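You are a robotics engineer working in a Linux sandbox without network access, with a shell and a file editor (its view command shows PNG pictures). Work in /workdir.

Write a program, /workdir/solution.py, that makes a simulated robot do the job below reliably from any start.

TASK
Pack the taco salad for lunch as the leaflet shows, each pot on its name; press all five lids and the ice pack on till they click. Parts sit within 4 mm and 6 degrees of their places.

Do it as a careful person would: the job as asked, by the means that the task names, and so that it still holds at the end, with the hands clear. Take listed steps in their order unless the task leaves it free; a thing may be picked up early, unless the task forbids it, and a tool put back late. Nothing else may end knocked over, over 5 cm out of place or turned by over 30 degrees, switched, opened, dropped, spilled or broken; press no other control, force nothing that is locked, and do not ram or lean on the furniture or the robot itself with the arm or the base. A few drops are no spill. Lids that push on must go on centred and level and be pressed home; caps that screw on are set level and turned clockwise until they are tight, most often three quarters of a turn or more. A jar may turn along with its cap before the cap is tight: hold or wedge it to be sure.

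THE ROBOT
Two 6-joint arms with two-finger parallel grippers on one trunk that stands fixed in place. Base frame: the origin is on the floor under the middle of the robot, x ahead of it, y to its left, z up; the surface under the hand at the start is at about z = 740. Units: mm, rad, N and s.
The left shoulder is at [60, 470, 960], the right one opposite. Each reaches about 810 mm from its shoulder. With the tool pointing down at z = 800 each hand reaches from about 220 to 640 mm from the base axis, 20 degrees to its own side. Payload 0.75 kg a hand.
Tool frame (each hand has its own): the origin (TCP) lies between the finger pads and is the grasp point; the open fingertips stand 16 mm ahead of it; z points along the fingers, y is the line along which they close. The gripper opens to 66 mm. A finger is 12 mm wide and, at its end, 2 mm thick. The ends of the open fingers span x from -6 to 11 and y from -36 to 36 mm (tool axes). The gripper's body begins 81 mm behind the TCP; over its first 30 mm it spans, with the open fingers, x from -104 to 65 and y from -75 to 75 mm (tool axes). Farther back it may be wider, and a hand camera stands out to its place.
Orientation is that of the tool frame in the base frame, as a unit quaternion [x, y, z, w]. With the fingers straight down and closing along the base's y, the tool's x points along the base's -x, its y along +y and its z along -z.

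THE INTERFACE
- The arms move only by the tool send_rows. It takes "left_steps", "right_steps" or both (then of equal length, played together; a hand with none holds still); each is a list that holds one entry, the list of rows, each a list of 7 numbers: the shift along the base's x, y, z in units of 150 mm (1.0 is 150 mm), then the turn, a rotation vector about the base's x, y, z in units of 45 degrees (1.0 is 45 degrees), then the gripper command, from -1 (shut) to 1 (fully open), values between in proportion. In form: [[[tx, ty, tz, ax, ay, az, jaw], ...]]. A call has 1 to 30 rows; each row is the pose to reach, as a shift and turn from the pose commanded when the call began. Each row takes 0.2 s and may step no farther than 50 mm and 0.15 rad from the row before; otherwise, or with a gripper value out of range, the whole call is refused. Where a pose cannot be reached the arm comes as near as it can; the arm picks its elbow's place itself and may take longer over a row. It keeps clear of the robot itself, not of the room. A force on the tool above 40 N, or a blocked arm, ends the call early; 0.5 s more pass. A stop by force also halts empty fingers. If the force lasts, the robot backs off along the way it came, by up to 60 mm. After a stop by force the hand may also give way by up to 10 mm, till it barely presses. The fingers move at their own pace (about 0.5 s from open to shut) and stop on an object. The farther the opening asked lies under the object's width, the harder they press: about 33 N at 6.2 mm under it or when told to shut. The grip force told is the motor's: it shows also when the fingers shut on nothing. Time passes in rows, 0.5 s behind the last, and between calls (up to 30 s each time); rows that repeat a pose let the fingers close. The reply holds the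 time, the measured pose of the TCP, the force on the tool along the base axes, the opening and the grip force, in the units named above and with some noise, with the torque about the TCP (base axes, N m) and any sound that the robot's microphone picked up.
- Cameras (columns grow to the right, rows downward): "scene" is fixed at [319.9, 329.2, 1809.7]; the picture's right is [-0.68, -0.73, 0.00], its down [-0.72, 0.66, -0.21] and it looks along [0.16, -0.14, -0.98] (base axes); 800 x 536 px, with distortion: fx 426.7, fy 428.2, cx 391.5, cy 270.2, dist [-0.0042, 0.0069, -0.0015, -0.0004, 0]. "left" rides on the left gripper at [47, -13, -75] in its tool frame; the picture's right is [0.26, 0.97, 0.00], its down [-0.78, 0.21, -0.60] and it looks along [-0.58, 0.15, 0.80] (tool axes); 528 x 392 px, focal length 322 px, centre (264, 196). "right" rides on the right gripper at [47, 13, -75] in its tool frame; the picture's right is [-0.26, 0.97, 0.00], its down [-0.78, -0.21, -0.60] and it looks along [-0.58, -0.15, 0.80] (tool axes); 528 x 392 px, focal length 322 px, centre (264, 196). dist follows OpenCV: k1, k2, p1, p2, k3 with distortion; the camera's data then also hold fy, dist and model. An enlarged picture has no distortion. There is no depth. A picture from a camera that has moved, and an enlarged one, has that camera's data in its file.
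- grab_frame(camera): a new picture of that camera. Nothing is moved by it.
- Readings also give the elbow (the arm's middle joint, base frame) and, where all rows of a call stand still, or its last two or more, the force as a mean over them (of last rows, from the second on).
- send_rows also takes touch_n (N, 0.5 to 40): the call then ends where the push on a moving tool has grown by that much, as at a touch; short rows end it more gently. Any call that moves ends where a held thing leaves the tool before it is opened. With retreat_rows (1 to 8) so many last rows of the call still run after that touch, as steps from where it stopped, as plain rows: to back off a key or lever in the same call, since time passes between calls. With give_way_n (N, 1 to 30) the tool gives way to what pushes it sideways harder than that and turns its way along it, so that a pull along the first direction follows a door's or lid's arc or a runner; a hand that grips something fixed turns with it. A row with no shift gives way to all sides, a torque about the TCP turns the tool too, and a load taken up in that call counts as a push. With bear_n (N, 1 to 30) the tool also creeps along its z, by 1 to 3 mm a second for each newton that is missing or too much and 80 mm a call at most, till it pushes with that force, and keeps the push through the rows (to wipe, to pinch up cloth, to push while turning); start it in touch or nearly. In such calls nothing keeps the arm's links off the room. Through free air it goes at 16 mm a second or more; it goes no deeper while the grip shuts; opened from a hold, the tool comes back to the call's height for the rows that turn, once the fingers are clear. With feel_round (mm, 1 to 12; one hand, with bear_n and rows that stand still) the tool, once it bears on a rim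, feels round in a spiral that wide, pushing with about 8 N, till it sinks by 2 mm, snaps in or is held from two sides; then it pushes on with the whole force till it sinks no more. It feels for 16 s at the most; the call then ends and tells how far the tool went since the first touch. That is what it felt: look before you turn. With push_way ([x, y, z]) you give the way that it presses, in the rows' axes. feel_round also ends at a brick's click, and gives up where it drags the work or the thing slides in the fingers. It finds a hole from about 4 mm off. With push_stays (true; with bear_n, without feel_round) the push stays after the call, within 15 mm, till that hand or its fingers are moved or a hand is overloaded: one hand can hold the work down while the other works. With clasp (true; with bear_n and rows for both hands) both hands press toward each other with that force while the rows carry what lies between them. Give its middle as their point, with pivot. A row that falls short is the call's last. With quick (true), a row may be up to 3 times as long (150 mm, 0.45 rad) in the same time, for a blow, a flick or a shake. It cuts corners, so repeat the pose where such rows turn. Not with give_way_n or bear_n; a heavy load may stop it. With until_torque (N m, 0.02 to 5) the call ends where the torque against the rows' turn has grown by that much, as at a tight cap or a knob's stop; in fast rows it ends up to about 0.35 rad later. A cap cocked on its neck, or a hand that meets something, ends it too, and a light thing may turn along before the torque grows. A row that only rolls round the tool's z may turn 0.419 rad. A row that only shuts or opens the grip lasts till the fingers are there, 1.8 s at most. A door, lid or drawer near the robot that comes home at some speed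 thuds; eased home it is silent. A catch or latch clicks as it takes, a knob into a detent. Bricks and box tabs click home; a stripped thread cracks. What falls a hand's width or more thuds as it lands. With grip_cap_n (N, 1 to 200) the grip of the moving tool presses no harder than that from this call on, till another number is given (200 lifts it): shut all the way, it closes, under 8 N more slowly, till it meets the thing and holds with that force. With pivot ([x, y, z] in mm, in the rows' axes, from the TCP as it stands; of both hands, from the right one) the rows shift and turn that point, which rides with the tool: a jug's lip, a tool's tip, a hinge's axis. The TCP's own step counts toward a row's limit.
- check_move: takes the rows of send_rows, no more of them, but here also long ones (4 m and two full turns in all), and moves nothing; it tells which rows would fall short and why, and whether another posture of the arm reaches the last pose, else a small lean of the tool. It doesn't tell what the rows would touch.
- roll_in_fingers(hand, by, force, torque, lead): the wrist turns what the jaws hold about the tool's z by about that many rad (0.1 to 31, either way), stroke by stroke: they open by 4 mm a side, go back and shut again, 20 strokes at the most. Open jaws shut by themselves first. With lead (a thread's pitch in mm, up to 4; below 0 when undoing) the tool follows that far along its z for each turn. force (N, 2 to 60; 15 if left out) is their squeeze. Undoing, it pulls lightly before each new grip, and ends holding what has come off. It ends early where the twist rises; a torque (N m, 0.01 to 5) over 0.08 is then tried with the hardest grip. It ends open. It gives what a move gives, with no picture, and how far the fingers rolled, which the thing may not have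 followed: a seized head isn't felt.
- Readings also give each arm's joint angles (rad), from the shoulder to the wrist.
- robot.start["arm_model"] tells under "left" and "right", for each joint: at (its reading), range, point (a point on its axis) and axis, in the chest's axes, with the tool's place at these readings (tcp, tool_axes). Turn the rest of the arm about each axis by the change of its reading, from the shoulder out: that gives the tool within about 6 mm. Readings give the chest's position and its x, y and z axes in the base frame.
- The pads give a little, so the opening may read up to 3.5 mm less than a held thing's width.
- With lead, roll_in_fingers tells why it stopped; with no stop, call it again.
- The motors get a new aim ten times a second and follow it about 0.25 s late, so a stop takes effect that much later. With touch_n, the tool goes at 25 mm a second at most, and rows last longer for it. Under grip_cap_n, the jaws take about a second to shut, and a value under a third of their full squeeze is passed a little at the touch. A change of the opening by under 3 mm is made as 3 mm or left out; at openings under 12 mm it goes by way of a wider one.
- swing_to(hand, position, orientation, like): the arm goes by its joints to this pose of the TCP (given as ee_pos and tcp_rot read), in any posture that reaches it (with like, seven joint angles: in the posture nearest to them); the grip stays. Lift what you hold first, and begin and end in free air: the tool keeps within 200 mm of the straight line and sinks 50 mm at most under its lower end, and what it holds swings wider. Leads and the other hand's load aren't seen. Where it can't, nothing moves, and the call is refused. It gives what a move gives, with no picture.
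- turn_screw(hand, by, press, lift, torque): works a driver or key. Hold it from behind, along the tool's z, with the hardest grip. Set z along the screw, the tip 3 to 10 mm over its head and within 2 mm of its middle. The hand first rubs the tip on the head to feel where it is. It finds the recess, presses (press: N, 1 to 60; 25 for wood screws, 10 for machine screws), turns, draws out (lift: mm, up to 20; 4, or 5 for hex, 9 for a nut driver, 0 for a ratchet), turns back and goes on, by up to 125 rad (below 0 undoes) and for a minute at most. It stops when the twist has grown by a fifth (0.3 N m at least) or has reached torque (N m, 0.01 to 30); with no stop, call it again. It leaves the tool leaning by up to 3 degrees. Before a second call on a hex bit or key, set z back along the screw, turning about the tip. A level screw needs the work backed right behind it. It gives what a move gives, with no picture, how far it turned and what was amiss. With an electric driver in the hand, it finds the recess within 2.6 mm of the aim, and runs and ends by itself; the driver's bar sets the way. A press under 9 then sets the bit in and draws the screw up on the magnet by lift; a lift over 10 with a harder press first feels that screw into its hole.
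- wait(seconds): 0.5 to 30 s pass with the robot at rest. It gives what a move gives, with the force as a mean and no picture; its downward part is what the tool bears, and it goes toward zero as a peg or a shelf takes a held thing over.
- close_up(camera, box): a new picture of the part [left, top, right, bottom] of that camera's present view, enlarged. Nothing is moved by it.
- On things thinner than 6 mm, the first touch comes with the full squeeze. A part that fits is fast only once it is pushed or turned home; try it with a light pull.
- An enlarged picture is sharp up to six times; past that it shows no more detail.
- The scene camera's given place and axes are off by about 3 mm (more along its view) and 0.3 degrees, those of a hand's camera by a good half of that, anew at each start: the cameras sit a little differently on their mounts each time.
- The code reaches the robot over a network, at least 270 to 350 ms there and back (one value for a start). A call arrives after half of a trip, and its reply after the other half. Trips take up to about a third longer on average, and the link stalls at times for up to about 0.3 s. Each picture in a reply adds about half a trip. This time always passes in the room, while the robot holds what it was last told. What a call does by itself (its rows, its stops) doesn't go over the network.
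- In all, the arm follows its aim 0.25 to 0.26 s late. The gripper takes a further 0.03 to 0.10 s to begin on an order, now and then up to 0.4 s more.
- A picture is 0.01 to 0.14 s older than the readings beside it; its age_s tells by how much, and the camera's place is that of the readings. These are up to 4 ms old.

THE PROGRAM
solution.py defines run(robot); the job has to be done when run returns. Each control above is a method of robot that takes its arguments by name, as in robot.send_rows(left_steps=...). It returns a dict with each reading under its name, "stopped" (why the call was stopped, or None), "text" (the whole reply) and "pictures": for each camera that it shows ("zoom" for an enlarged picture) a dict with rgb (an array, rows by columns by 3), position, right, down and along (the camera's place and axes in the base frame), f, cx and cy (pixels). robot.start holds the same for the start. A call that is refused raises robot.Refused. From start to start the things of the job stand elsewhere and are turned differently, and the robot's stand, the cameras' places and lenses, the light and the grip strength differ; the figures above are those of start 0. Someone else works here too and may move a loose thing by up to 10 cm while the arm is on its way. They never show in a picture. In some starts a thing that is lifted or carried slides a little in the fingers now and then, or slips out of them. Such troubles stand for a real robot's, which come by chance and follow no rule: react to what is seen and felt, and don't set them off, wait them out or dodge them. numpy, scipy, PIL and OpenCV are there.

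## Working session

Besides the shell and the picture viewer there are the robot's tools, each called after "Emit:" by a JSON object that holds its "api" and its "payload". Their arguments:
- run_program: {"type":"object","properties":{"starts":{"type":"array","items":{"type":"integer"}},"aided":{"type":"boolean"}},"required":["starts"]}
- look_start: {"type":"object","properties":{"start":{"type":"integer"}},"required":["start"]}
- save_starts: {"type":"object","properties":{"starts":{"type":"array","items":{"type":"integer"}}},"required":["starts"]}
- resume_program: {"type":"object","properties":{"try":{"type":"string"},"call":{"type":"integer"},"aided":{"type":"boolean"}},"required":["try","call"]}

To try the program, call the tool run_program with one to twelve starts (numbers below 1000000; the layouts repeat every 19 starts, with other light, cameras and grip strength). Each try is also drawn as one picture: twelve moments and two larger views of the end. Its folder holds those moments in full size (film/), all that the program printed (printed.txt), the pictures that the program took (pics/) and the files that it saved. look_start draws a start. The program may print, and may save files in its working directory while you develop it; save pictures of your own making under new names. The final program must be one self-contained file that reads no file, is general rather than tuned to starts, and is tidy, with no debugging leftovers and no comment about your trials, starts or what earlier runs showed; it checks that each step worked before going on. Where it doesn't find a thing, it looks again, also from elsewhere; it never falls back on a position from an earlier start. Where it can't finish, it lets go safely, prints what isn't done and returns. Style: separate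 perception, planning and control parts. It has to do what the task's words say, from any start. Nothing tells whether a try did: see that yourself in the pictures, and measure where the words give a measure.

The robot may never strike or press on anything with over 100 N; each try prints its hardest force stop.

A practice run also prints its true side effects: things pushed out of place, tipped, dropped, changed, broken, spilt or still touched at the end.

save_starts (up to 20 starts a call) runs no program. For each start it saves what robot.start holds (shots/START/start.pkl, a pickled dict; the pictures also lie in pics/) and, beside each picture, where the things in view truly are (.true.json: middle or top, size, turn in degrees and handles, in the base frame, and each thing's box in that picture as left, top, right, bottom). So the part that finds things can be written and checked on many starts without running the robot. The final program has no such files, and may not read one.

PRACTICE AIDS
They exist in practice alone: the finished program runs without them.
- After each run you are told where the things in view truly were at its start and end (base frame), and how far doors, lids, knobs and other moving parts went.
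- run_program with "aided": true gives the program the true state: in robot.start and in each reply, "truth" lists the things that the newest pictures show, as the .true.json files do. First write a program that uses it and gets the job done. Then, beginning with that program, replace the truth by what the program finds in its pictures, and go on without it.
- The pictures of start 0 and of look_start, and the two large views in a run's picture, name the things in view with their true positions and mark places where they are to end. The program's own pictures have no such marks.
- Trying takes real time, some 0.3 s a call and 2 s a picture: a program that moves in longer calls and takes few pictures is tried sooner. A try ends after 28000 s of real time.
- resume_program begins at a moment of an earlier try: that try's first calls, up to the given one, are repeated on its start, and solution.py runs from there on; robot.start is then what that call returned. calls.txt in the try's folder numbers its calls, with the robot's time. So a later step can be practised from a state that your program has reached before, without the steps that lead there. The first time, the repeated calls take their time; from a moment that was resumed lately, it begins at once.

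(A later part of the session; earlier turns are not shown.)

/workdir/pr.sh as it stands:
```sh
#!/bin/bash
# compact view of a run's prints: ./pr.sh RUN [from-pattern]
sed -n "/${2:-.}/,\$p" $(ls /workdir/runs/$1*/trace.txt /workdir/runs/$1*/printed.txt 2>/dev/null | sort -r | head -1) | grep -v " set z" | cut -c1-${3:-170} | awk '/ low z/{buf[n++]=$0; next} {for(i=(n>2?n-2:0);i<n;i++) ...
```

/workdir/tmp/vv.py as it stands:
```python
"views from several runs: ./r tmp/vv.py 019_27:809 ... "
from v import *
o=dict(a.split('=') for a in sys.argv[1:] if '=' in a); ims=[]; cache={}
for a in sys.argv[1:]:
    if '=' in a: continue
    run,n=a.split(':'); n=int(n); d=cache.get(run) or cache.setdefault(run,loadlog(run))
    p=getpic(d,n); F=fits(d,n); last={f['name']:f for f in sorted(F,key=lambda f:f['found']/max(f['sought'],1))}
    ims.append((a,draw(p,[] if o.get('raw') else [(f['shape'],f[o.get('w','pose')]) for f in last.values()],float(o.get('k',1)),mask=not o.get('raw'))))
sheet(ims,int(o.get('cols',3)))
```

```bash
cd /workdir; ./pr.sh 026_start85 "carry tub lid" 170 | head -150
```

```text
STEP #538 t 1090 carry tub lid
 PLAN tub lid [559.4 -155.2 739.9 y100 t0.0] right cost 11.5 lean 30 pt (-57, -12, 17) head 10 stop False cpu 1.2
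   #543 see tub True *187/242 188/242 [-1.1 -1.2 -0.1  0.2  0.1  0.4] -> [344.0 187.4 739.9 y-175 t0.0]
   #545 see tub True *66/91 64/90 [-0.2 -0.6 -0.  -0.   0.1 -0.1] -> [344.0 187.1 739.9 y-175 t0.0]
   #548 see tub lid True *282/283 [-0.8  2.4  1.3  0.2 -0.2  0.2] -> [558.9 -155.1 739.9 y100 t0.0]
   #551 see tub lid True *94/116 94/116 [ 0.1  0.1 -0.1 -0.2  0.2 -0. ] -> [558.9 -155.1 739.9 y100 t0.0]
  #555 r low z 778.0 err [ 0.3 -0.3  0.7 -0.  -0.  -0.4] F [-1.5 -1.7  0.4]
  #556 r low z 770.6 err [ 0.3 -0.6  0.1 -0.1 -0.  -0.1] F [ 1.3  0.7  1. ]
  #557 r shut -> 2.1
   #559 see tub lid(held) True *42/51 39/51 46/60 [-3.2 -0.8  0.3 -0.4  2.6 -0.5] -> [555.4 -156.0 762.5 y99 t2.6]
   #564 see tub lid(held) False 25/56 31/61 31/59  -> [343.7 185.3 832.9 y-175 t0.5]
Trouble: the tub lid is not seen where it should be
STEP #564 t 1152 take_stock
   #568 see tub lid(held) True *43/51 47/58 45/64 [-1.5 -0.1  0.2  0.2  0.9 -0.2] -> [557.6 -157.2 754.8 y99 t0.6]
  #571 r low z 772.5 err [ 1.1  0.4  2.3  0.2 -0.1  0. ] F [-1.8 -2.9  0.4]
  #572 r low z 771.8 err [ 0.7  0.7  2.7  0.2 -0.   0.4] F [ 0.2  0.   1.2]
  #573 r push 6 off [ 0.3  0.1 -2.   0.3  0.1 -0.2] F [-1.3 -1.3  6. ]
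  #574 r low z 770.0 err [ 1.4  0.9  4.1  0.2 -0.4  0.1] F [-2.8 -3.1  3.5]
  #575 r push 6 off [ 1.4  1.1 -0.2  0.1 -0.4  0.1] F [-2.6 -2.5  7.2]
   #592 see tub lid True 361/367  -> [560.6 -153.9 739.9 y100 t0.0]
   #592 see holder True 415/460 415/460  -> [345.0 187.6 773.9 y-175 t0.0]
   #592 see ice pack True 84/84  -> [315.1 -147.3 744.8 y90 t1.0]
   #592 see grey board True 109/110  -> [355.4 -66.5 739.9 y90 t0.0]
   #592 see wooden board False 43/90 43/90  -> [346.2 417.0 740.0 y-0 t0.0]
   #592 find wooden board False 
STEP #592 t 1194 carry tub lid
 PLAN tub lid [560.6 -153.9 739.9 y100 t0.0] right cost 15.2 lean 30 pt (-57, -12, 17) head 10 stop False cpu 1.9
   #595 see tub True *190/242 191/242 [ 0.1  0.5  0.1  0.2  0.   0. ] -> [343.8 187.0 739.9 y-175 t0.0]
   #597 see tub True *65/91 65/92 [ 0.  -0.3 -0.1  0.   0.1 -0. ] -> [343.9 187.0 739.9 y-175 t0.0]
   #600 see tub lid True *296/299 [-0.2  7.7  0.2  0.3  0.   0.2] -> [560.2 -150.1 740.1 y100 t0.2]
   #603 see tub lid True *93/115 93/115 [ 0.1 -0.6  0.1 -0.2 -0.1 -0.1] -> [560.2 -150.3 740.1 y100 t0.1]
  #608 r low z 776.6 err [ 0.4 -0.1  1.6 -0.  -0.1 -0.3] F [ 0.4  0.9  0. ]
  #609 r low z 771.3 err [ 0.2  0.4  0.5  0.  -0.   0.3] F [ 0.   0.9  0. ]
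  #610 r shut -> 2.1
   #612 see tub lid(held) True 36/54 *48/63 46/51 [-3.1 -0.8 -0.1 -0.7  4.  -0.7] -> [556.4 -151.8 763.8 y99 t4.1]
   #617 see tub lid(held) False 29/58 32/63 31/61  -> [344.1 185.0 833.6 y-175 t0.2]
Trouble: the tub lid is not seen where it should be
STEP #617 t 1261 take_stock
   #622 see tub lid(held) True 50/65 50/67 *53/65 [ 1.6 -0.4 -1.2  1.8  1.1  2.4] -> [560.6 -149.7 752.3 y102 t2.0]
  #624 r low z 776.4 err [-0.8 -0.7  0.8  0.   0.2 -0.3] F [-2.6 -3.4 -0.3]
  #625 r low z 775.3 err [ 0.2  0.3  2.2  0.3 -0.1 -0.1] F [-0.7 -1.3 -0.9]
  #626 r push 6 off [ 0.1  0.6 -0.7  0.5 -0.1 -0.2] F [ 1.   1.7  4. ]
  #627 r low z 774.3 err [ 0.5  0.8  3.8  0.4 -0.2 -0.1] F [ 0.6  0.9  0.6]
  #628 r push 8 off [-0.4 -0.2 -3.6  0.3  0.2 -0.3] F [ 1.1  0.2  4.6]
  #629 r low z 771.5 err [ 2.3  2.1  5.1  0.4 -0.4 -0. ] F [ 1.7  1.5  0. ]
  #630 r push 8 off [ 1.4  1.7 -0.9  0.3 -0.2 -0. ] F [ 0.5 -0.3  7. ]
  #631 r low z 770.7 err [ 1.5  1.8  4.4  0.4 -0.5 -0. ] F [ 1.4  1.7  2.6]
  #632 r push 8 off [ 1.5  1.8 -0.1  0.4 -0.5  0.1] F [ 0.6  0.3  7.2]
   #649 see tub lid True 362/367  -> [562.0 -148.2 740.2 y100 t0.0]
   #649 see holder True 418/460 417/460  -> [345.4 185.0 773.9 y-175 t0.0]
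   #649 see ice pack True 84/84  -> [314.7 -149.8 744.9 y89 t1.0]
   #649 see grey board True 110/110  -> [355.2 -69.1 739.9 y90 t0.0]
   #649 see wooden board False 44/90 44/90  -> [347.0 414.4 740.0 y-1 t0.0]
   #649 find wooden board False 
STEP #649 t 1310 carry tub lid
 PLAN tub lid [562.0 -148.2 740.2 y100 t0.0] right cost 5.9 lean 24 pt (-57, 0, 17) head 10 stop [542.8 13.2 740.0 y90 t0.0] cpu 1.9
   #651 see tub lid True *184/186 [-1.1 -1.5 -0.1 -0.2  0.1 -1.4] -> [561.3 -149.1 740.2 y99 t0.2]
   #654 see tub lid True *65/73 66/74 [ 1.  -0.2 -0.9  0.1 -0.1  0. ] -> [561.7 -149.1 739.7 y99 t0.1]
  #658 r low z 771.9 err [ 0.1  0.6  1.6 -0.   0.  -0.2] F [-3.  -1.5 -0.6]
  #659 r low z 771.0 err [ 0.2  0.7  0.7  0.1 -0.1 -0. ] F [ 1.5  1.   0.3]
  #660 r shut -> 2.1
   #662 see tub lid(held) True *31/45 31/46 31/45 [ 0.5  0.1 -0.5 -0.2 -0.2 -0. ] -> [561.6 -149.4 763.8 y99 t0.3]
   #667 see tub lid(held) True *35/48 36/49 35/48 [ 1.9 -0.2 -1.4 -0.6  1.  -0.1] -> [541.9 13.4 753.6 y90 t1.0]
  #670 r low z 771.2 err [ 0.5  0.9  0.8  0.2  0.  -0.1] F [-0.1  0.1  0.7]
  #671 r low z 771.1 err [ 1.2  1.8  3.6  0.2 -0.6  0. ] F [-0.1  0.5  3.4]
  #672 r push 6 off [ 1.2  1.8 -0.1  0.3 -0.6  0.1] F [ 2.2  2.3  7.3]
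STEP #676 t 1378 carry tub lid
 PLAN tub lid [544.2 15.2 739.8 y90 t0.0] left cost 5.1 lean 18 pt (-57, 0, 17) head 0 stop False cpu 0.0
   #681 see tub True *135/165 133/165 [-0.1  1.3 -0.2  0.2  0.  -0.1] -> [344.2 185.1 739.9 y-175 t0.0]
   #683 see tub True *61/81 62/81 [ 0.   0.5 -0.2 -0.  -0.1  0.1] -> [344.2 185.2 739.9 y-175 t0.0]
   #686 see tub lid True *186/188 [-1.2  0.7  0.7  0.1  0.2  0.2] -> [543.3 15.7 740.4 y90 t0.2]
   #689 see tub lid True *74/79 [ 0.5  0.5 -0.4 -0.1 -0.1 -0.3] -> [543.6 15.8 740.1 y90 t0.1]
  #694 l low z 779.0 err [ 0.4 -1.1  3.2 -0.3 -0.3  0.1] F [-2.3  2.2 -0.9]
  #695 l push 6 off [-1.3  1.1 -7.3  0.4  0.4  0.2] F [-0.8  0.8  1.3]
  #696 l low z 770.1 err [-0.5 -1.3 -0.4 -0.1  0.  -0.2] F [ 4.  -4.8 -0.1]
  #697 l shut -> 2.1
   #699 see tub lid(held) True *32/38 33/51 38/52 [-0.2 -0.   0.6 -0.2  0.7  0.4] -> [543.2 14.7 762.8 y90 t0.9]
   #705 see tub lid(held) True 32/45 31/44 *44/57 [  3.1  -3.7 -10.1   4.1  -4.3   2.7] -> [347.1 181.2 828.2 y7 t5.5]
   #705 see tub None 0/0  -> [344.4 185.0 739.9 y-175 t0.0]
  #709 l low z 856.5 err [ 3.2 -0.3  2.5 -0.  -0.5  0.2] F [ 3.3 -0.4  1.4]
  #710 l low z 856.2 err [ 3.3 -0.2  2.3 -0.3 -0.5  0.5] F [ 0.5 -0.4 -0.1]
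  #711 l push 6 off [ 3.3 -0.1 -0.  -0.4 -0.4  0.4] F [ 4.1 -2.2  5.6]
   #712 see tub lid(held) True *41/63 45/68 37/51 [ 1.7  0.1 -2.3  2.1 -0.7  0.2] -> [348.6 184.2 819.1 y6 t1.5]
  #712 MISFIT insert tub lid side 4.3 height -0.8 turn 1.6
  #713 l push 0 off [-0.1 -0.1  0.  -0.   0.  -0. ] F [-0.4 -0.1  2.5]
STEP #716 t 1464 inspect tub lid
   #718 see tub False 40/104 39/104  -> [344.4 185.0 739.9 y-175 t0.0]
   #718 see tub lid True 164/171 164/171 *164/171 [-1.5  5.9  9.8 -3.3  3.4 -3.4] -> [346.5 188.5 827.4 y2 t3.1]
  #718 MISFIT inspect tub lid side 3.9 height 9.2 turn 4.0
STEP #718 t 1469 carry tub lid
 PLAN tub lid [346.5 188.5 827.4 y2 t3.1] left cost 0.2 lean 0 pt (0, 0, 17) head 2 stop False cpu 0.0
   #720 see tub None 0/0  -> [344.3 185.2 739.9 y-175 t0.0]
Trouble: the tub is not seen where it should be
STEP #720 t 1475 take_stock
   #732 see tub lid True 216/226  -> [346.5 188.5 827.4 y2 t3.1]
   #732 see holder None 0/0  -> [345.5 185.4 773.9 y-175 t0.0]
   #732 see ice pack True 84/84  -> [315.1 -149.6 744.9 y89 t1.0]
   #732 see grey board True 110/110  -> [355.5 -68.9 739.9 y90 t0.0]
   #732 see wooden board False 43/90 44/90  -> [347.1 414.6 740.0 y-0 t0.0]
   #732 find tub False 0/0 0/0 0/0 0/0 0/0 0/0 0/0 0/0
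   #732 find wooden board False 
   #738 see holder None 0/0  -> [345.5 185.4 773.9 y-175 t0.0]
   #738 see wooden board False 46/83 45/83  -> [347.1 414.6 740.0 y-0 t0.0]
   #738 find tub False 0/0 0/0 0/0 0/0
   #738 find wooden board False 
   #748 see holder None 0/0  -> [345.5 185.4 773.9 y-175 t0.0]
   #748 see wooden board False 32/90 30/90  -> [347.1 414.6 740.0 y-0 t0.0]
   #748 find tub False 0/0 0/0 0/0 0/0 0/0 0/0 0/0 0/0
   #748 find wooden board False 
   #756 see holder None 0/0  -> [345.5 185.4 773.9 y-175 t0.0]
   #756 see wooden board None 0/0  -> [347.1 414.6 740.0 y-0 t0.0]
   #756 find tub False 0/0 0/0
   #756 find wooden board False 
   #766 see holder None 0/0  -> [345.5 185.4 773.9 y-175 t0.0]
   #766 see wooden board False 42/90 42/90  -> [347.1 414.6 740.0 y-0 t0.0]
   #766 find tub False 0/0 0/0 0/0 0/0 0/0 0/0 0/0 0/0
   #766 find wooden board False 
   #774 see holder None 0/0  -> [345.5 185.4 773.9 y-175 t0.0]
   #774 see wooden board True 16/18  -> [347.1 414.6 740.0 y-0 t0.0]
   #774 find tub False 0/0 0/0 0/0 0/0
   #784 see holder None 0/0  -> [345.5 185.4 773.9 y-175 t0.0]
   #784 find tub False 0/0 0/0 0/0 0/0 0/0 0/0 0/0 0/0
   #793 see holder None 0/0  -> [345.5 185.4 773.9 y-175 t0.0]
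   #793 find tub False 0/0 0/0 0/0 0/0
   #803 see holder None 0/0  -> [345.5 185.4 773.9 y-175 t0.0]
   #803 find tub False 0/0 0/0 0/0 0/0 0/0 0/0 0/0 0/0
   #812 see holder None 0/0  -> [345.5 185.4 773.9 y-175 t0.0]
   #812 find tub False 
   #822 see holder None 0/0  -> [345.5 185.4 773.9 y-175 t0.0]
   #822 find tub False 0/0 0/0 0/0 0/0 0/0 0/0 0/0 0/0
   #828 see holder None 0/0  -> [345.5 185.4 773.9 y-175 t0.0]
   #828 find tub False 0/0 0/0
   #838 see holder None 0/0  -> [345.5 185.4 773.9 y-175 t0.0]
   #838 find tub False 0/0 0/0 0/0 0/0 0/0 0/0 0/0 0/0
   #846 see holder None 0/0  -> [345.5 185.4 773.9 y-175 t0.0]
   #846 find tub False 
   #856 see holder None 0/0  -> [345.5 185.4 773.9 y-175 t0.0]
   #856 find tub False 0/0 0/0 0/0 0/0 0/0 0/0 0/0 0/0
   #864 see holder None 0/0  -> [345.5 185.4 773.9 y-175 t0.0]
   #864 find tub False 
STEP #864 t 1656 carry tub lid
 PLAN tub lid [346.5 188.5 827.4 y2 t3.1] left cost 0.2 lean 0 pt (0, 0, 17) head 2 stop False cpu 0.0
   #868 see tub None 0/0  -> [344.3 185.2 739.9 y-175 t0.0]
Trouble: the tub is not seen where it should be
STEP #868 t 1672 take_stock
   #880 see tub lid True 217/226  -> [346.5 188.5 827.4 y2 t3.1]
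   #880 see holder None 0/0  -> [345.5 185.4 773.9 y-175 t0.0]
   #880 see ice pack True 84/84  -> [315.1 -149.6 744.9 y89 t1.0]
   #880 see grey board True 110/110  -> [355.5 -68.9 739.9 y90 t0.0]
   #880 see wooden board False 41/90 41/90  -> [347.1 414.6 740.0 y-0 t0.0]
```

```bash
cd /workdir; ./r tmp/vv.py 026_start85:559 026_start85:564 026_start85:617 026_start85:699 026_start85:705 026_start85:712 cols=3; cat src/20_shapes.py
```

```text
# =====================================================================================================
# The parts and the hand: their sizes and the edges that a camera sees of them.
# A part's frame lies in the middle of its underside, with x along its length.
# =====================================================================================================

TABLE = 740.0
HAND_CAMERA = {
    'left': pose_of([47, -12.6, -75], orthonormal([[0.2569, -0.7759, -0.5761], [0.9664, 0.2061, 0.1534], [0, -0.5962, 0.8028]])),
    'right': pose_of([47, 12.6, -75], orthonormal([[-0.2569, -0.7759, -0.5761], [0.9664, -0.2061, -0.1534], [0, -0.5962, 0.8028]])),
}
FILLINGS = {                                # their colours, seen openly and through the pot's wall
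    'MINCE': ((-0.59, 0.2, 0.29), (0, -0.14, -0.4)),
    'BEANS': ((-0.87, 0.32, -0.2), (-0.1, -0.19, -0.48)),
    'TOMATO': ((-0.62, 0.81, 0.2), (0.05, 0.12, -0.43)),
    'CHEESE': ((-0.06, 0.04, 0.69), (0.2, -0.12, -0.22)),
}
FINGER_END = np.array([3.5, 0, 16.0])       # the middle between the fingertips, in the tool frame


@dataclass
class Edges:
    """Points on an edge. The sign tells whether the channel rises or falls outward (0: either); with a
    width the edge is a thin line, and the sign tells whether it is light or dark."""
    points: np.ndarray
    outward: np.ndarray
    along: np.ndarray
    channel: str
    sign: int
    contrast: float
    width: float = 0.0

    def where(self, keep):
        return replace(self, points=self.points[keep], outward=self.outward[keep], along=self.along[keep])


def level_edges(contour, keep, *look):
    points, outward = contour
    keep = np.broadcast_to(keep, len(points))
    return Edges(points[keep], outward[keep], np.cross(Z, outward[keep]), *look)


def straight_edges(start, end, outward, count, *look):
    start, end = np.array(start, float), np.array(end, float)
    points = start + (end - start) * ((np.arange(count) + 0.5) / count)[:, None]
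    return Edges(points, np.tile(outward, (count, 1)), np.tile(unit(end - start), (count, 1)), *look)


def facing(contour, eye):
    """The cosine between a wall's outward normal and the way to the eye."""
    return np.sum(unit(eye - contour[0]) * contour[1], 1)


def side_edges(radius, low, high, eye, count, *look):
    """The two sides of an upright cylinder, as the eye sees them."""
    distance = np.hypot(*eye[:2])
    if distance < 1.3 * radius:
        return []
    angles = np.arctan2(eye[1], eye[0]) + np.arccos(radius / distance) * np.array([1, -1])
    return [straight_edges(radius * normal + Z * low, radius * normal + Z * high, normal, count, *look)
            for normal in np.c_[np.cos(angles), np.sin(angles), [0, 0]]]


def rounded_edges(half, height, radius, centre, spacing, eye, *look):
    """The outline of a box with rounded edges, as the eye sees it."""
    edges = []
    for z, up in ((height - radius, 1), (radius, -1)):
        points, outward = outline(half[0] - radius, half[1] - radius, 0, z, centre, spacing)
        grazing = unit(np.cross(np.cross(Z, outward), eye - points))
        grazing *= np.sign(np.sum(grazing * outward, 1))[:, None]
        edges.append(level_edges((points + radius * grazing, outward), up * grazing[:, 2] > 0, *look))
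    return edges


def finger_hulls(opening):
    blade = [[x, y, z] for z, xs, ys in ((16, (-1.5, 8.5), (1, 3)), (-24, (-9.5, 16.5), (1, 18))) for x in xs for y in ys]
    root = [[x, y, z] for z, xs, ys in ((-24, (-9.5, 16.5), (3, 18)), (-50, (-14, 17), (3, 27))) for x in xs for y in ys]
    carriage = [[x, y, z] for x, z in ((22, -38), (21, -55), (-20, -38), (-20, -55), (13, -28)) for y in (7, 65)]
    return [(np.array(hull) + Y * opening / 2) * [1, side, 1] for side in (1, -1) for hull in (blade, root, carriage)]


def hand_boxes(opening):
    """The fingers' carriage, the camera and the body, in the tool frame: half sizes, front face and middle."""
    return [((21, opening / 2 + 42), -34, (0, 0)), ((19, 35), -66, (49, 0)), ((84.5, 75), -81, (-19.5, 0))]


@cache
def hand_points(opening):
    """Points on the outside of the hand, in the tool frame."""
    blades = [[3.5 + x * (6 + 0.19 * up), side * (opening / 2 + y * (2 + 0.41 * up)), 16 - up]
              for up in np.arange(0, 45, 2.0) for x in (-1, 0, 1) for y in (0, 1) for side in (1, -1)]
    return np.vstack([blades, *(outline(*half, 3, z, middle, 12)[0] for half, z, middle in hand_boxes(opening))])


class Fingers:
    """The open fingers, in the tool frame."""

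    def __init__(self, opening):
        self.half = opening / 2

    def edges(self, eye):
        edges = []
        for side in (1, -1):
            y = side * self.half
            edges += [straight_edges([-1.45, y, 16], [8.4, y, 16], -side * Y, 6, 'light', 1, 20),
                      straight_edges([-1.45, y, 16], [-9.85, y, -24], -X - side * Y, 14, 'light', 1, 20),
                      straight_edges([8.4, y + side * 1.3, 16], [16.6, y + side * 18.15, -24], X + Z, 14, 'light', 1, 20)]
        return edges


def outline_distance(points, half, corner):
    """The signed distance from a rounded rectangle, seen from above."""
    beyond = np.abs(points[..., :2]) - half + corner
    return np.linalg.norm(np.maximum(beyond, 0), axis=-1) + np.minimum(beyond.max(-1), 0) - corner


def box_distance(points, half, corner, height, centre=(0, 0), wall=None):
    """The signed distance from an upright box with rounded corners, or from its wall alone."""
    sideways = outline_distance(points[..., :2] - centre, half, corner)
    if wall:
        sideways = np.abs(sideways + wall / 2) - wall / 2
    above = points[..., 2] - height
    return np.hypot(np.maximum(sideways, 0), np.maximum(above, 0)) + np.minimum(np.maximum(sideways, above), 0)


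class Shape:
    """A part, bounded by a rounded box."""
    half = (0.0, 0.0)
    corner = 0.0
    height = 0.0
    turns = (0.0, np.pi)            # the turns about z that leave it looking the same
    colour = None                   # against the table: log brightness, log red / green, log green / blue
    large = False                   # a large part lies flat on the table itself
    least_match = 1.0               # of colour and edges together, out of 2, for it to count as found
    least_points = 25               # of its edges, likewise

    @property
    def face(self):
        """The half sizes, the corner radius and the height of the patch that shows its colour from above."""
        return self.half, self.corner, self.height

    def guesses(self, pose):
        """The poses from which to start a fit where the part's colour shows at this one, and their covariance."""
        return [pose @ spin(yaw) for yaw in (0, np.pi)[:1 + (len(self.turns) <= 2)]], spread_of(5, 2, 0.2, 3)

    def contour(self, z, inset=0.0, spacing=5.0):
        return outline(self.half[0] - inset, self.half[1] - inset, max(self.corner - inset, 0), z, spacing=spacing)

    def distance(self, points):
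        return box_distance(points, self.half, self.corner, self.height)

    def hulls(self, pose):
        return [carry(pose, np.vstack([self.contour(z, spacing=8)[0] for z in (0, self.height)]))]

    def silhouette(self, eye, *look, spacing=5.0):
        """The outline against the background: the top edge on the far side, the bottom one on the near."""
        top, bottom = self.contour(self.height, spacing=spacing), self.contour(0, spacing=spacing)
        return [level_edges(top, facing(top, eye) < 0, *look), level_edges(bottom, facing(bottom, eye) >= 0, *look)]


class Holder(Shape):
    """The labels read along x."""
    half, corner, height = (95.5, 75.5), 10.5, 2.2
    colour, large = (-0.62, -0.25, -0.44), True
    wells = np.array([[-55, 42], [55, 42], [-55, -42], [55, -42]], float)
    ring_inner, ring_outer, ring_top = 23.5, 26.9, 11.6
    label_half, label_shift, label_z = (21.2, 7.8), 3.0, 2.8
    bar_half, bar_top = (19.0, 5.7), 19.0
    post_x, post_half, cradle_floor, post_top = 22.0, (3.0, 10.5), 30.0, 37.5

    def shows_in_well(self, points, well, eye):
        """Whether the eye sees these points of a label over the ring round it."""
        over_ring = points + (eye - points) * (self.ring_top - self.label_z) / (eye[2] - self.label_z)
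        return np.linalg.norm(over_ring[..., :2] - well, axis=-1) < self.ring_inner - 1

    def edges(self, eye):
        edges = self.silhouette(eye, 'light', 1, 12, spacing=7)
        for well in self.wells:
            label = outline(*self.label_half, 0, self.label_z, well + [0, self.label_shift])
            inner = outline(*[self.ring_inner] * 3, self.ring_top, well, 7)
            outer = outline(*[self.ring_outer] * 3, self.ring_top, well, 7)
            foot = outline(*[self.ring_outer] * 3, self.height, well, 7)
            edges += [level_edges(label, self.shows_in_well(label[0], well, eye), 'light', -1, 25),
                      level_edges(inner, facing(inner, eye) < -0.2, 'light', 1, 4),
                      level_edges(outer, facing(outer, eye) > 0.2, 'light', -1, 4),
                      level_edges(foot, facing(foot, eye) > 0.2, 'light', 1, 4)]
        return edges

    def distance(self, points):
        folded = np.concatenate([np.abs(points[..., :2]), points[..., 2:]], -1)
        return np.min([super().distance(points), box_distance(points, self.bar_half, 0, self.bar_top),
                       box_distance(folded, self.post_half, 0, self.post_top, (self.post_x, 0)),
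                       box_distance(folded, [self.ring_outer] * 2, self.ring_outer, self.ring_top, self.wells[1])], 0)


class TubLid(Shape):
    half, corner, height = (104.0, 84.0), 13.3, 11.1
    colour, large = (-0.43, 0.45, 0.85), True
    frame_half, frame_corner, frame_wall, frame_top = (58.45, 26.65), 7.5, 3.0, 21.2

    def frame(self, z, inset=0.0):
        return outline(self.frame_half[0] - inset, self.frame_half[1] - inset, self.frame_corner - inset, z)

    def edges(self, eye):
        top = self.contour(self.height)
        edges = self.silhouette(eye, 'orange', -1, 15)
        edges.append(level_edges(top, facing(top, eye) > 0.2, 'light', -1, 6))
        for z, sign in ((self.frame_top, -1), (self.height, 1)):
            outer, inner = self.frame(z), self.frame(z, self.frame_wall)
            edges += [level_edges(outer, facing(outer, eye) > 0.2, 'light', sign, 5),
                      level_edges(inner, facing(inner, eye) < -0.2, 'light', -sign, 5)]
        return edges

    def distance(self, points):
        frame = box_distance(points, self.frame_half, self.frame_corner, self.frame_top, wall=self.frame_wall)
        return np.minimum(super().distance(points), frame)


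class FilledTubLid(TubLid):
    """With the ice pack in it, the frame's faint edges are too easily mistaken."""

    def edges(self, eye):
        return self.silhouette(eye, 'orange', -1, 15, spacing=4)


class PotLid(Shape):
    half, corner, height = (26.65, 26.65), 26.65, 11.9
    turns = np.arange(24) * np.pi / 12
    colour, least_match = (0.6, -0.2, -0.38), 1.15

    def edges(self, eye):
        top, brow, bottom = self.contour(self.height, spacing=2.5), self.contour(self.height, spacing=4), self.contour(0, spacing=3)
        return [level_edges(top, facing(top, eye) < 0.1, 'blue', -1, 15),
                level_edges(brow, facing(brow, eye) >= 0.1, 'blue', -1, 6),
                level_edges(bottom, facing(bottom, eye) > 0.25, 'light', 0, 10)]


class Pot(Shape):
    half, corner, height = (23.0, 23.0), 23.0, 41.6
    turns = PotLid.turns
    face, least_match = ((20.0, 20.0), 20.0, 32.0), 0.75
    wall = 1.4

    def __init__(self, colour, tint=None):
        self.colour, self.tint = colour, tint

    def edges(self, eye):
        rim, foot = self.contour(self.height, self.wall / 2, 2.5), self.contour(0.8, spacing=2.5)
        return [level_edges(rim, True, 'blue', 1, 3, self.wall),
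                level_edges(foot, facing(foot, eye) > 0.05, 'blue', -1, 6),
                *side_edges(self.half[0], 3, self.height - 3, eye, 10, 'blue', -1, 6)]

    def distance(self, points):
        return super().distance(np.concatenate([points[..., :2], np.maximum(points[..., 2:], self.height - points[..., 2:])], -1))

    def pose_at(self, place, stance, heading=0.0):
        """With its middle over this place: upright (0), on its side with its mouth to the heading (1), or on its head (2)."""
        middle = place + Z * (self.half[0] if stance == 1 else self.height / 2)
        return pose_of(middle, turn(Z * heading) @ turn(Y * stance * np.pi / 2)) @ pose_of(-Z * self.height / 2)


class ToppledPot(Pot):
    """On its side or its head. The filling stays where it is, so its level tells which end is the mouth."""
    face, least_match, least_points = ((22.0, 22.0), 22.0, 22.0), 1.1, 66
    level = 29.3

    def guesses(self, pose):
        lying = [self.pose_at(pose[:3, 3], 1, heading * DEG) @ pose_of(6 * Z) for heading in range(0, 360, 30)]
        return lying + [self.pose_at(pose[:3, 3], 2)], spread_of(7, 6, 3, 12)

    def edges(self, eye):
        look = 'plastic', -1, 8
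        edges = side_edges(self.half[0], 3, self.height - 3, eye, 14, *look)
        for z, up in ((0.3, -1), (self.height, 1)):
            points, outward = self.contour(z, spacing=2.5)
            near = facing((points, outward), eye) > 0
            edges.append(level_edges((points, outward + up * Z), near != (up * (eye[2] - z) > 0), *look))
        level, rim = self.contour(self.level, 1, 2.5), self.contour(self.height, spacing=2.5)
        looks_in = eye[2] - self.height > 0.3 * np.hypot(*eye[:2])
        return edges + [level_edges((level[0], level[1] + 100 * Z), facing(level, eye) > 0.25, 'red', -1, 5),
                        level_edges(rim, looks_in & (rim[1] @ unit(eye * [1, 1, 0]) > 0.5), 'blue', 1, 20)]


class IcePack(Shape):
    half, corner, height = (55.0, 23.0), 5.0, 22.6
    colour = (0.17, -0.71, -0.69)

    def edges(self, eye):
        return rounded_edges(self.half, self.height, self.corner, (0, 0), 3.25, eye, 'cool', -1, 15)


class Fork(Shape):
    """The tines point along x."""
    half, corner, height = (68.0, 11.0), 2.5, 11.0
    turns = (0.0,)
    colour = (-0.28, -1.29, -0.38)
    face, least_match = ((68.0, 6.5), 2.5, 7.0), 1.22
    handle_half, handle_middle = (48.0, 5.5), (-20.0, 0)
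    head_half, head_middle, head_top = (20.0, 11.0), (48.0, 0), 2.6
    slots = 45.9                    # where the gaps between the tines begin

    def edges(self, eye):
        look = 'teal', -1, 15
        handle = partial(rounded_edges, self.handle_half, self.height, self.corner, self.handle_middle)
        edges = [edge.where((edge.outward[:, 1] != 0) & (edge.points[:, 0] < 23)) for edge in handle(3.6, eye, *look)]
        edges += [edge.where(edge.outward[:, 0] < 0) for edge in handle(0.7, eye, *look)]
        for side in (1, -1):
            z = self.head_top / 2 if side * eye[1] > self.half[1] else self.head_top
            corners = np.array([[29.5, 7.2, z], [38, 11, z], [46, 10.85, z], [66, 10.1, z]]) * [1, side, 1]
            edges += [straight_edges(*corners[k:k + 2], side * Y, count, *look) for k, count in enumerate((8, 3, 5))]
        z = self.head_top / 4 if eye[0] > self.slots else self.head_top
        return edges + [straight_edges([self.slots, y - 0.5, z], [self.slots, y + 0.5, z], X, 2, *look) for y in (-6, 0, 6)]

    def distance(self, points):
        return np.minimum(box_distance(points, self.handle_half, 0, self.height, self.handle_middle),
                          box_distance(points, self.head_half, 0, self.head_top, self.head_middle))

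    def hulls(self, pose):
        boxes = (self.handle_half, self.handle_middle, self.height), (self.head_half, self.head_middle, self.head_top)
        return [carry(pose, np.vstack([outline(*half, 0, z, middle)[0] for z in (0, top)])) for half, middle, top in boxes]


class Tub(Shape):
    half, corner, height = (100.1, 80.1), 11.8, 89.7
    colour, large = (0.13, -0.29, 0.22), True
    face, least_match = ((97.0, 77.0), 10.0, 20.0), 0.75
    wall = 3.2
    ledge = 34.0                    # the height at which the holder rests

    def edges(self, eye):
        foot = self.contour(0)
        return [level_edges(self.contour(self.height), True, 'clear', -1, 4),
                level_edges(self.contour(self.height, self.wall), True, 'clear', 1, 2),
                level_edges(foot, facing(foot, eye) > 0.1, 'blue', -1, 12)]

    def distance(self, points):
        """Within the wall, what counts is the depth under the rim."""
        distance = box_distance(points, self.half, self.corner, self.height, wall=self.wall)
        return np.where(distance < 0, points[..., 2] - self.height, distance)


class Board(Shape):
    corner, height, large, least_match = 12.0, 7.0, True, 0.75

    def __init__(self, half, colour=None):
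        self.half, self.colour = half, colour

    def edges(self, eye):
        look = ('light', 0, 5) if self.colour is None else ('cool', -1, 12)
        return self.silhouette(eye, *look, spacing=8)


class Group(Shape):
    """Parts that may hide one another, and others that may hide them, as (shape, pose in the group's frame)."""

    def __init__(self, members, bystanders=()):
        self.members, self.bystanders = members, list(bystanders)

    def edges(self, eye):
        edges = []
        for index, (shape, pose) in enumerate(self.members):
            others = self.members[:index] + self.members[index + 1:] + self.bystanders
            for edge in shape.edges(carry(inverse(pose), eye)):
                points = carry(pose, edge.points)
                rays = points[:, None] + unit(eye - points)[:, None] * np.arange(2, 60, 4)[:, None]
                seen = np.ones(len(points), bool)
                for other, place in others:
                    seen &= other.distance(carry(inverse(place), rays)).min(1) > 0
                edges.append(replace(edge, points=points, outward=edge.outward @ pose[:3, :3].T,
                                     along=edge.along @ pose[:3, :3].T).where(seen))
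        return edges
```

View /workdir/tmp/sheet.png

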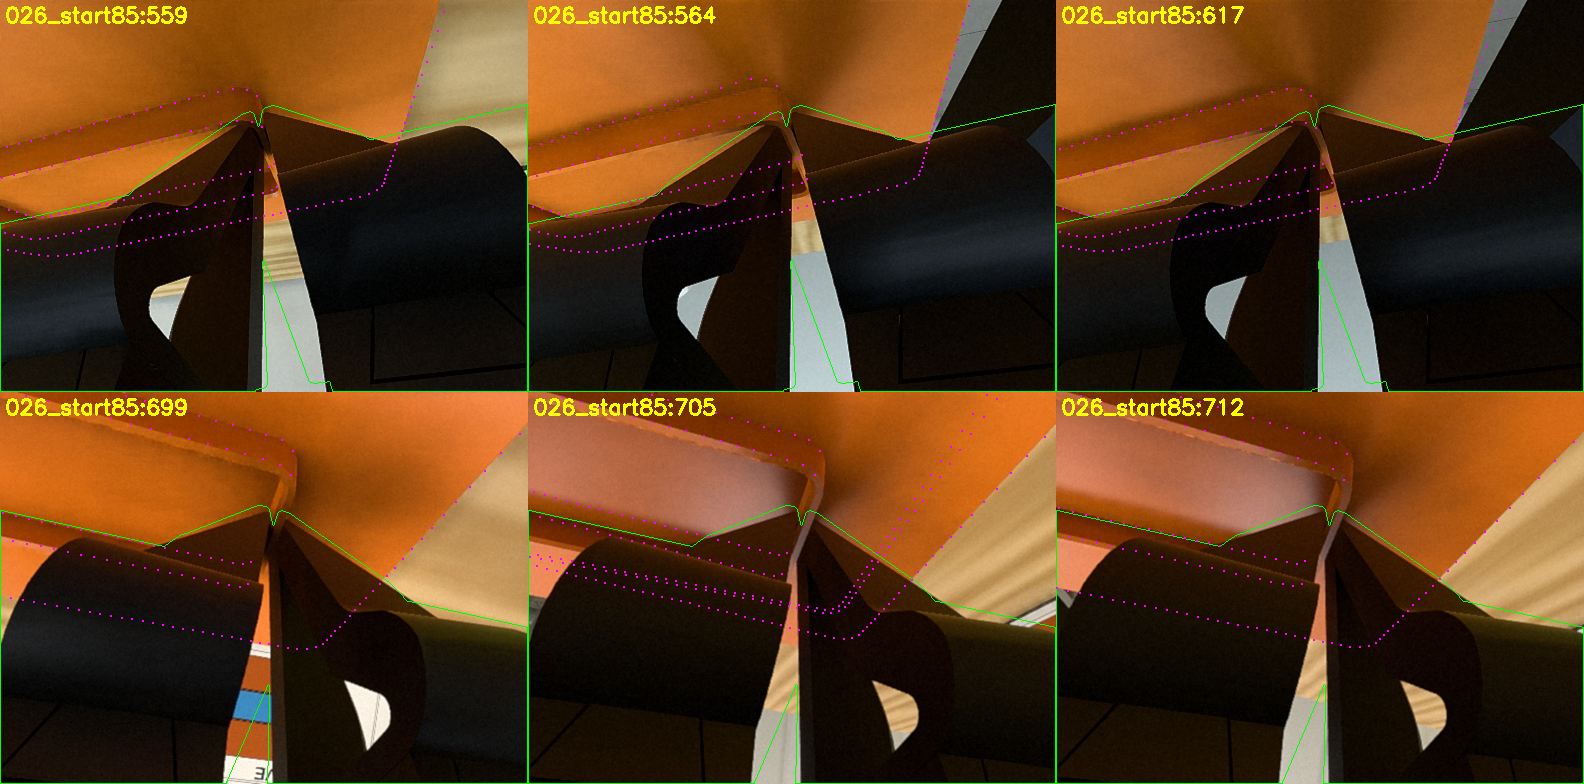

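```bash
cd /workdir; for d in runs/019_* runs/020_* runs/021_* runs/026_*; do n=$(basename $d); s=${n#*start}; echo "$n L$((s%19)): $(grep 'PLAN tub lid' $d/trace.txt | head -4 | sed -E 's/.*\] (left|right) cost ([0-9.]+) lean (-?[0-9]+) pt \(([^)]*)\).*stop (False|\[).*/\1 l\3 (\4) \5;/' | tr '\n' ' ') | $(grep 'MISFIT.*tub lid' $d/trace.txt | sed -E 's/.*MISFIT (insert|inspect) tub lid side/\1/; s/ height//; s/ turn//' | tr '\n' ';')"; done | cut -c1-220
```

```text
019_start19 L0:  | 
019_start20 L1:  | 
019_start22 L3:  | 
019_start23 L4:  | 
019_start26 L7:  | 
019_start27 L8:  | 
019_start28 L9:  | 
019_start29 L10:  | 
019_start31 L12:  | 
019_start33 L14:  | 
019_start35 L16:  | 
019_start37 L18:  | 
020_start38 L0: right l36 (-57, 12, 17) [; left l24 (0, 0, 17) False;  | insert 1.3 1.1 0.2;inspect 2.0 0.6 0.6;inspect 0.4 -0.6 0.6;
020_start39 L1: right l30 (-57, 12, 17) [; left l30 (-35, 0, 17) False;  | insert 1.0 0.5 0.4;inspect 1.3 1.7 0.4;inspect 0.3 -0.2 0.4;
020_start40 L2: right l12 (0, 0, 17) False;  | insert 1.6 0.2 0.2;inspect 1.4 1.2 0.5;inspect 0.5 0.0 0.5;
020_start41 L3:  | 
020_start44 L6: right l18 (0, 0, 17) False;  | insert 0.4 -0.6 0.3;inspect 1.2 0.4 0.4;inspect 0.5 -0.6 0.5;
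020_start46 L8: right l30 (-35, 0, 17) False; right l30 (-57, -12, 17) False;  | insert 0.7 8.7 0.5;insert 1.4 9.0 0.6;insert 1.9 8.3 0.3;insert 1.6 8.7 0.4;insert 2.7 8.2 0.2;insert 0.3 9.4 0.6;insert 2.6 9.7 1.0;insert
020_start47 L9: right l30 (-57, -12, 17) False;  | insert 1.0 1.3 0.2;inspect 1.3 1.5 0.5;inspect 0.4 0.1 0.6;
020_start49 L11: right l18 (0, 0, 17) False;  | insert 1.5 1.8 0.4;inspect 1.0 2.0 0.4;inspect 0.4 0.0 0.4;
020_start50 L12: right l18 (-35, 0, 17) False;  | insert 1.2 0.7 0.4;inspect 0.6 0.3 0.1;inspect 0.1 -0.5 0.1;
020_start51 L13: right l18 (0, 0, 17) False;  | insert 2.3 0.9 0.4;inspect 1.7 1.6 0.5;inspect 0.3 0.0 0.5;
020_start53 L15: right l0 (0, 0, 17) False;  | insert 1.2 -0.0 0.2;inspect 0.4 1.2 0.5;inspect 0.5 -0.4 0.4;
020_start56 L18: right l30 (-57, 0, 17) [; left l24 (0, 0, 17) False;  | insert 1.2 1.2 0.2;inspect 0.2 1.7 0.6;inspect 0.2 -0.1 0.4;
021_start57 L0: right l36 (-57, 12, 17) [; left l24 (0, 0, 17) False;  | insert 1.1 1.7 0.2;inspect 1.0 1.3 0.6;inspect 0.4 -0.5 0.5;
021_start58 L1: right l30 (-57, 12, 17) [; left l24 (0, 0, 17) False;  | insert 1.5 0.1 0.4;inspect 1.3 1.1 0.3;inspect 0.4 -0.5 0.3;
021_start60 L3:  | 
021_start62 L5: right l18 (0, 0, 17) False;  | insert 1.0 0.9 0.2;inspect 1.1 2.5 0.9;inspect 0.8 0.4 0.7;
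021_start65 L8:  | 
021_start66 L9: right l30 (-57, -12, 17) False;  | insert 0.1 1.0 0.3;inspect 0.6 2.0 0.2;inspect 0.2 0.1 0.4;
021_start67 L10: right l12 (0, 0, 17) False;  | insert 1.2 0.4 0.1;inspect 0.3 1.1 0.2;inspect 0.9 -0.8 0.1;
021_start69 L12: right l18 (-35, 0, 17) False;  | insert 1.7 0.7 0.6;inspect 1.2 1.1 0.6;inspect 0.8 -0.5 0.6;
021_start71 L14: right l18 (0, 0, 17) False;  | insert 1.6 0.3 0.2;inspect 1.1 1.1 0.3;inspect 0.6 -0.2 0.3;
021_start73 L16: right l6 (0, 0, 17) False;  | insert 0.2 -0.4 0.2;inspect 1.1 1.5 0.6;inspect 0.7 0.2 0.6;
021_start74 L17:  | 
021_start79 L3: right l30 (-35, 0, 17) [; left l24 (-35, 0, 17) False;  | insert 0.7 0.8 0.1;inspect 0.8 1.3 0.4;inspect 0.5 -0.4 0.3;
026_start76 L0: right l36 (-57, 0, 17) [; left l24 (0, 0, 17) False;  | insert 0.8 1.6 0.5;inspect 0.7 1.0 0.6;inspect 0.6 -0.6 0.6;
026_start77 L1: right l30 (-57, 12, 17) [; left l24 (0, 0, 17) False;  | insert 0.9 0.5 0.3;inspect 0.4 1.3 0.3;inspect 0.5 -0.4 0.3;
026_start82 L6: right l18 (0, 0, 17) False;  | insert 1.1 -0.3 0.2;inspect 0.3 0.4 0.6;inspect 0.3 -0.9 0.5;
026_start84 L8: right l30 (-35, 0, 17) False;  | insert 1.4 0.7 0.2;inspect 1.8 0.9 0.7;inspect 0.5 -0.4 0.7;
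026_start85 L9: right l30 (-57, -12, 17) False; right l30 (-57, -12, 17) False; right l24 (-57, 0, 17) [; left l18 (-57, 0, 17) False;  | insert 4.3 -0.8 1.6;inspect 3.9 9.2 4.0;
026_start88 L12: right l24 (0, 0, 17) False;  | insert 2.1 0.3 0.4;inspect 1.0 1.2 0.4;inspect 0.7 -0.4 0.4;
026_start89 L13: right l18 (0, 0, 17) False;  | insert 2.0 0.1 0.2;inspect 0.8 1.3 0.2;inspect 0.5 -0.5 0.3;
026_start90 L14: right l18 (0, 0, 17) False;  | insert 1.4 0.4 0.2;inspect 1.2 1.6 0.4;inspect 0.6 -0.2 0.4;
026_start92 L16: right l6 (0, 0, 17) False;  | insert 0.9 -0.1 0.2;inspect 0.8 1.6 0.4;inspect 0.7 -0.2 0.3;
026_start93 L17: right l18 (0, 0, 17) False;  | insert 1.8 1.0 0.5;inspect 1.6 1.7 0.4;inspect 0.7 -0.0 0.4;
026_start94 L18: right l30 (-57, 0, 17) [; left l24 (0, 0, 17) False;  | insert 0.6 1.2 0.3;inspect 0.8 2.2 0.4;inspect 0.5 0.2 0.4;
026_start98 L3: right l30 (-35, 0, 17) [; left l24 (-35, 0, 17) False;  | insert 0.4 1.1 0.3;inspect 0.4 1.3 0.4;inspect 0.1 -0.3 0.3;grep: runs/019_start19/trace.txt: No such file or directory
grep: runs/019_start19/trace.txt: No such file or directory
grep: runs/019_start20/trace.txt: No such file or directory
grep: runs/019_start20/trace.txt: No such file or directory
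grep: runs/019_start22/trace.txt: No such file or directory
grep: runs/019_start22/trace.txt: No such file or directory
grep: runs/019_start23/trace.txt: No such file or directory
grep: runs/019_start23/trace.txt: No such file or directory
grep: runs/019_start26/trace.txt: No such file or directory
grep: runs/019_start26/trace.txt: No such file or directory
grep: runs/019_start27/trace.txt: No such file or directory
grep: runs/019_start27/trace.txt: No such file or directory
grep: runs/019_start28/trace.txt: No such file or directory
grep: runs/019_start28/trace.txt: No such file or directory
grep: runs/019_start29/trace.txt: No such file or directory
grep: runs/019_start29/trace.txt: No such file or directory
grep: runs/019_start31/trace.txt: No such file or directory
grep: runs/019_start31/trace.txt: No such file or directory
grep: runs/019_start33/trace.txt: No such file or directory
grep: runs/019_start33/trace.txt: No such file or directory
grep: runs/019_start35/trace.txt: No such file or directory
grep: runs/019_start35/trace.txt: No such file or directory
grep: runs/019_start37/trace.txt: No such file or directory
grep: runs/019_start37/trace.txt: No such file or directory
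```

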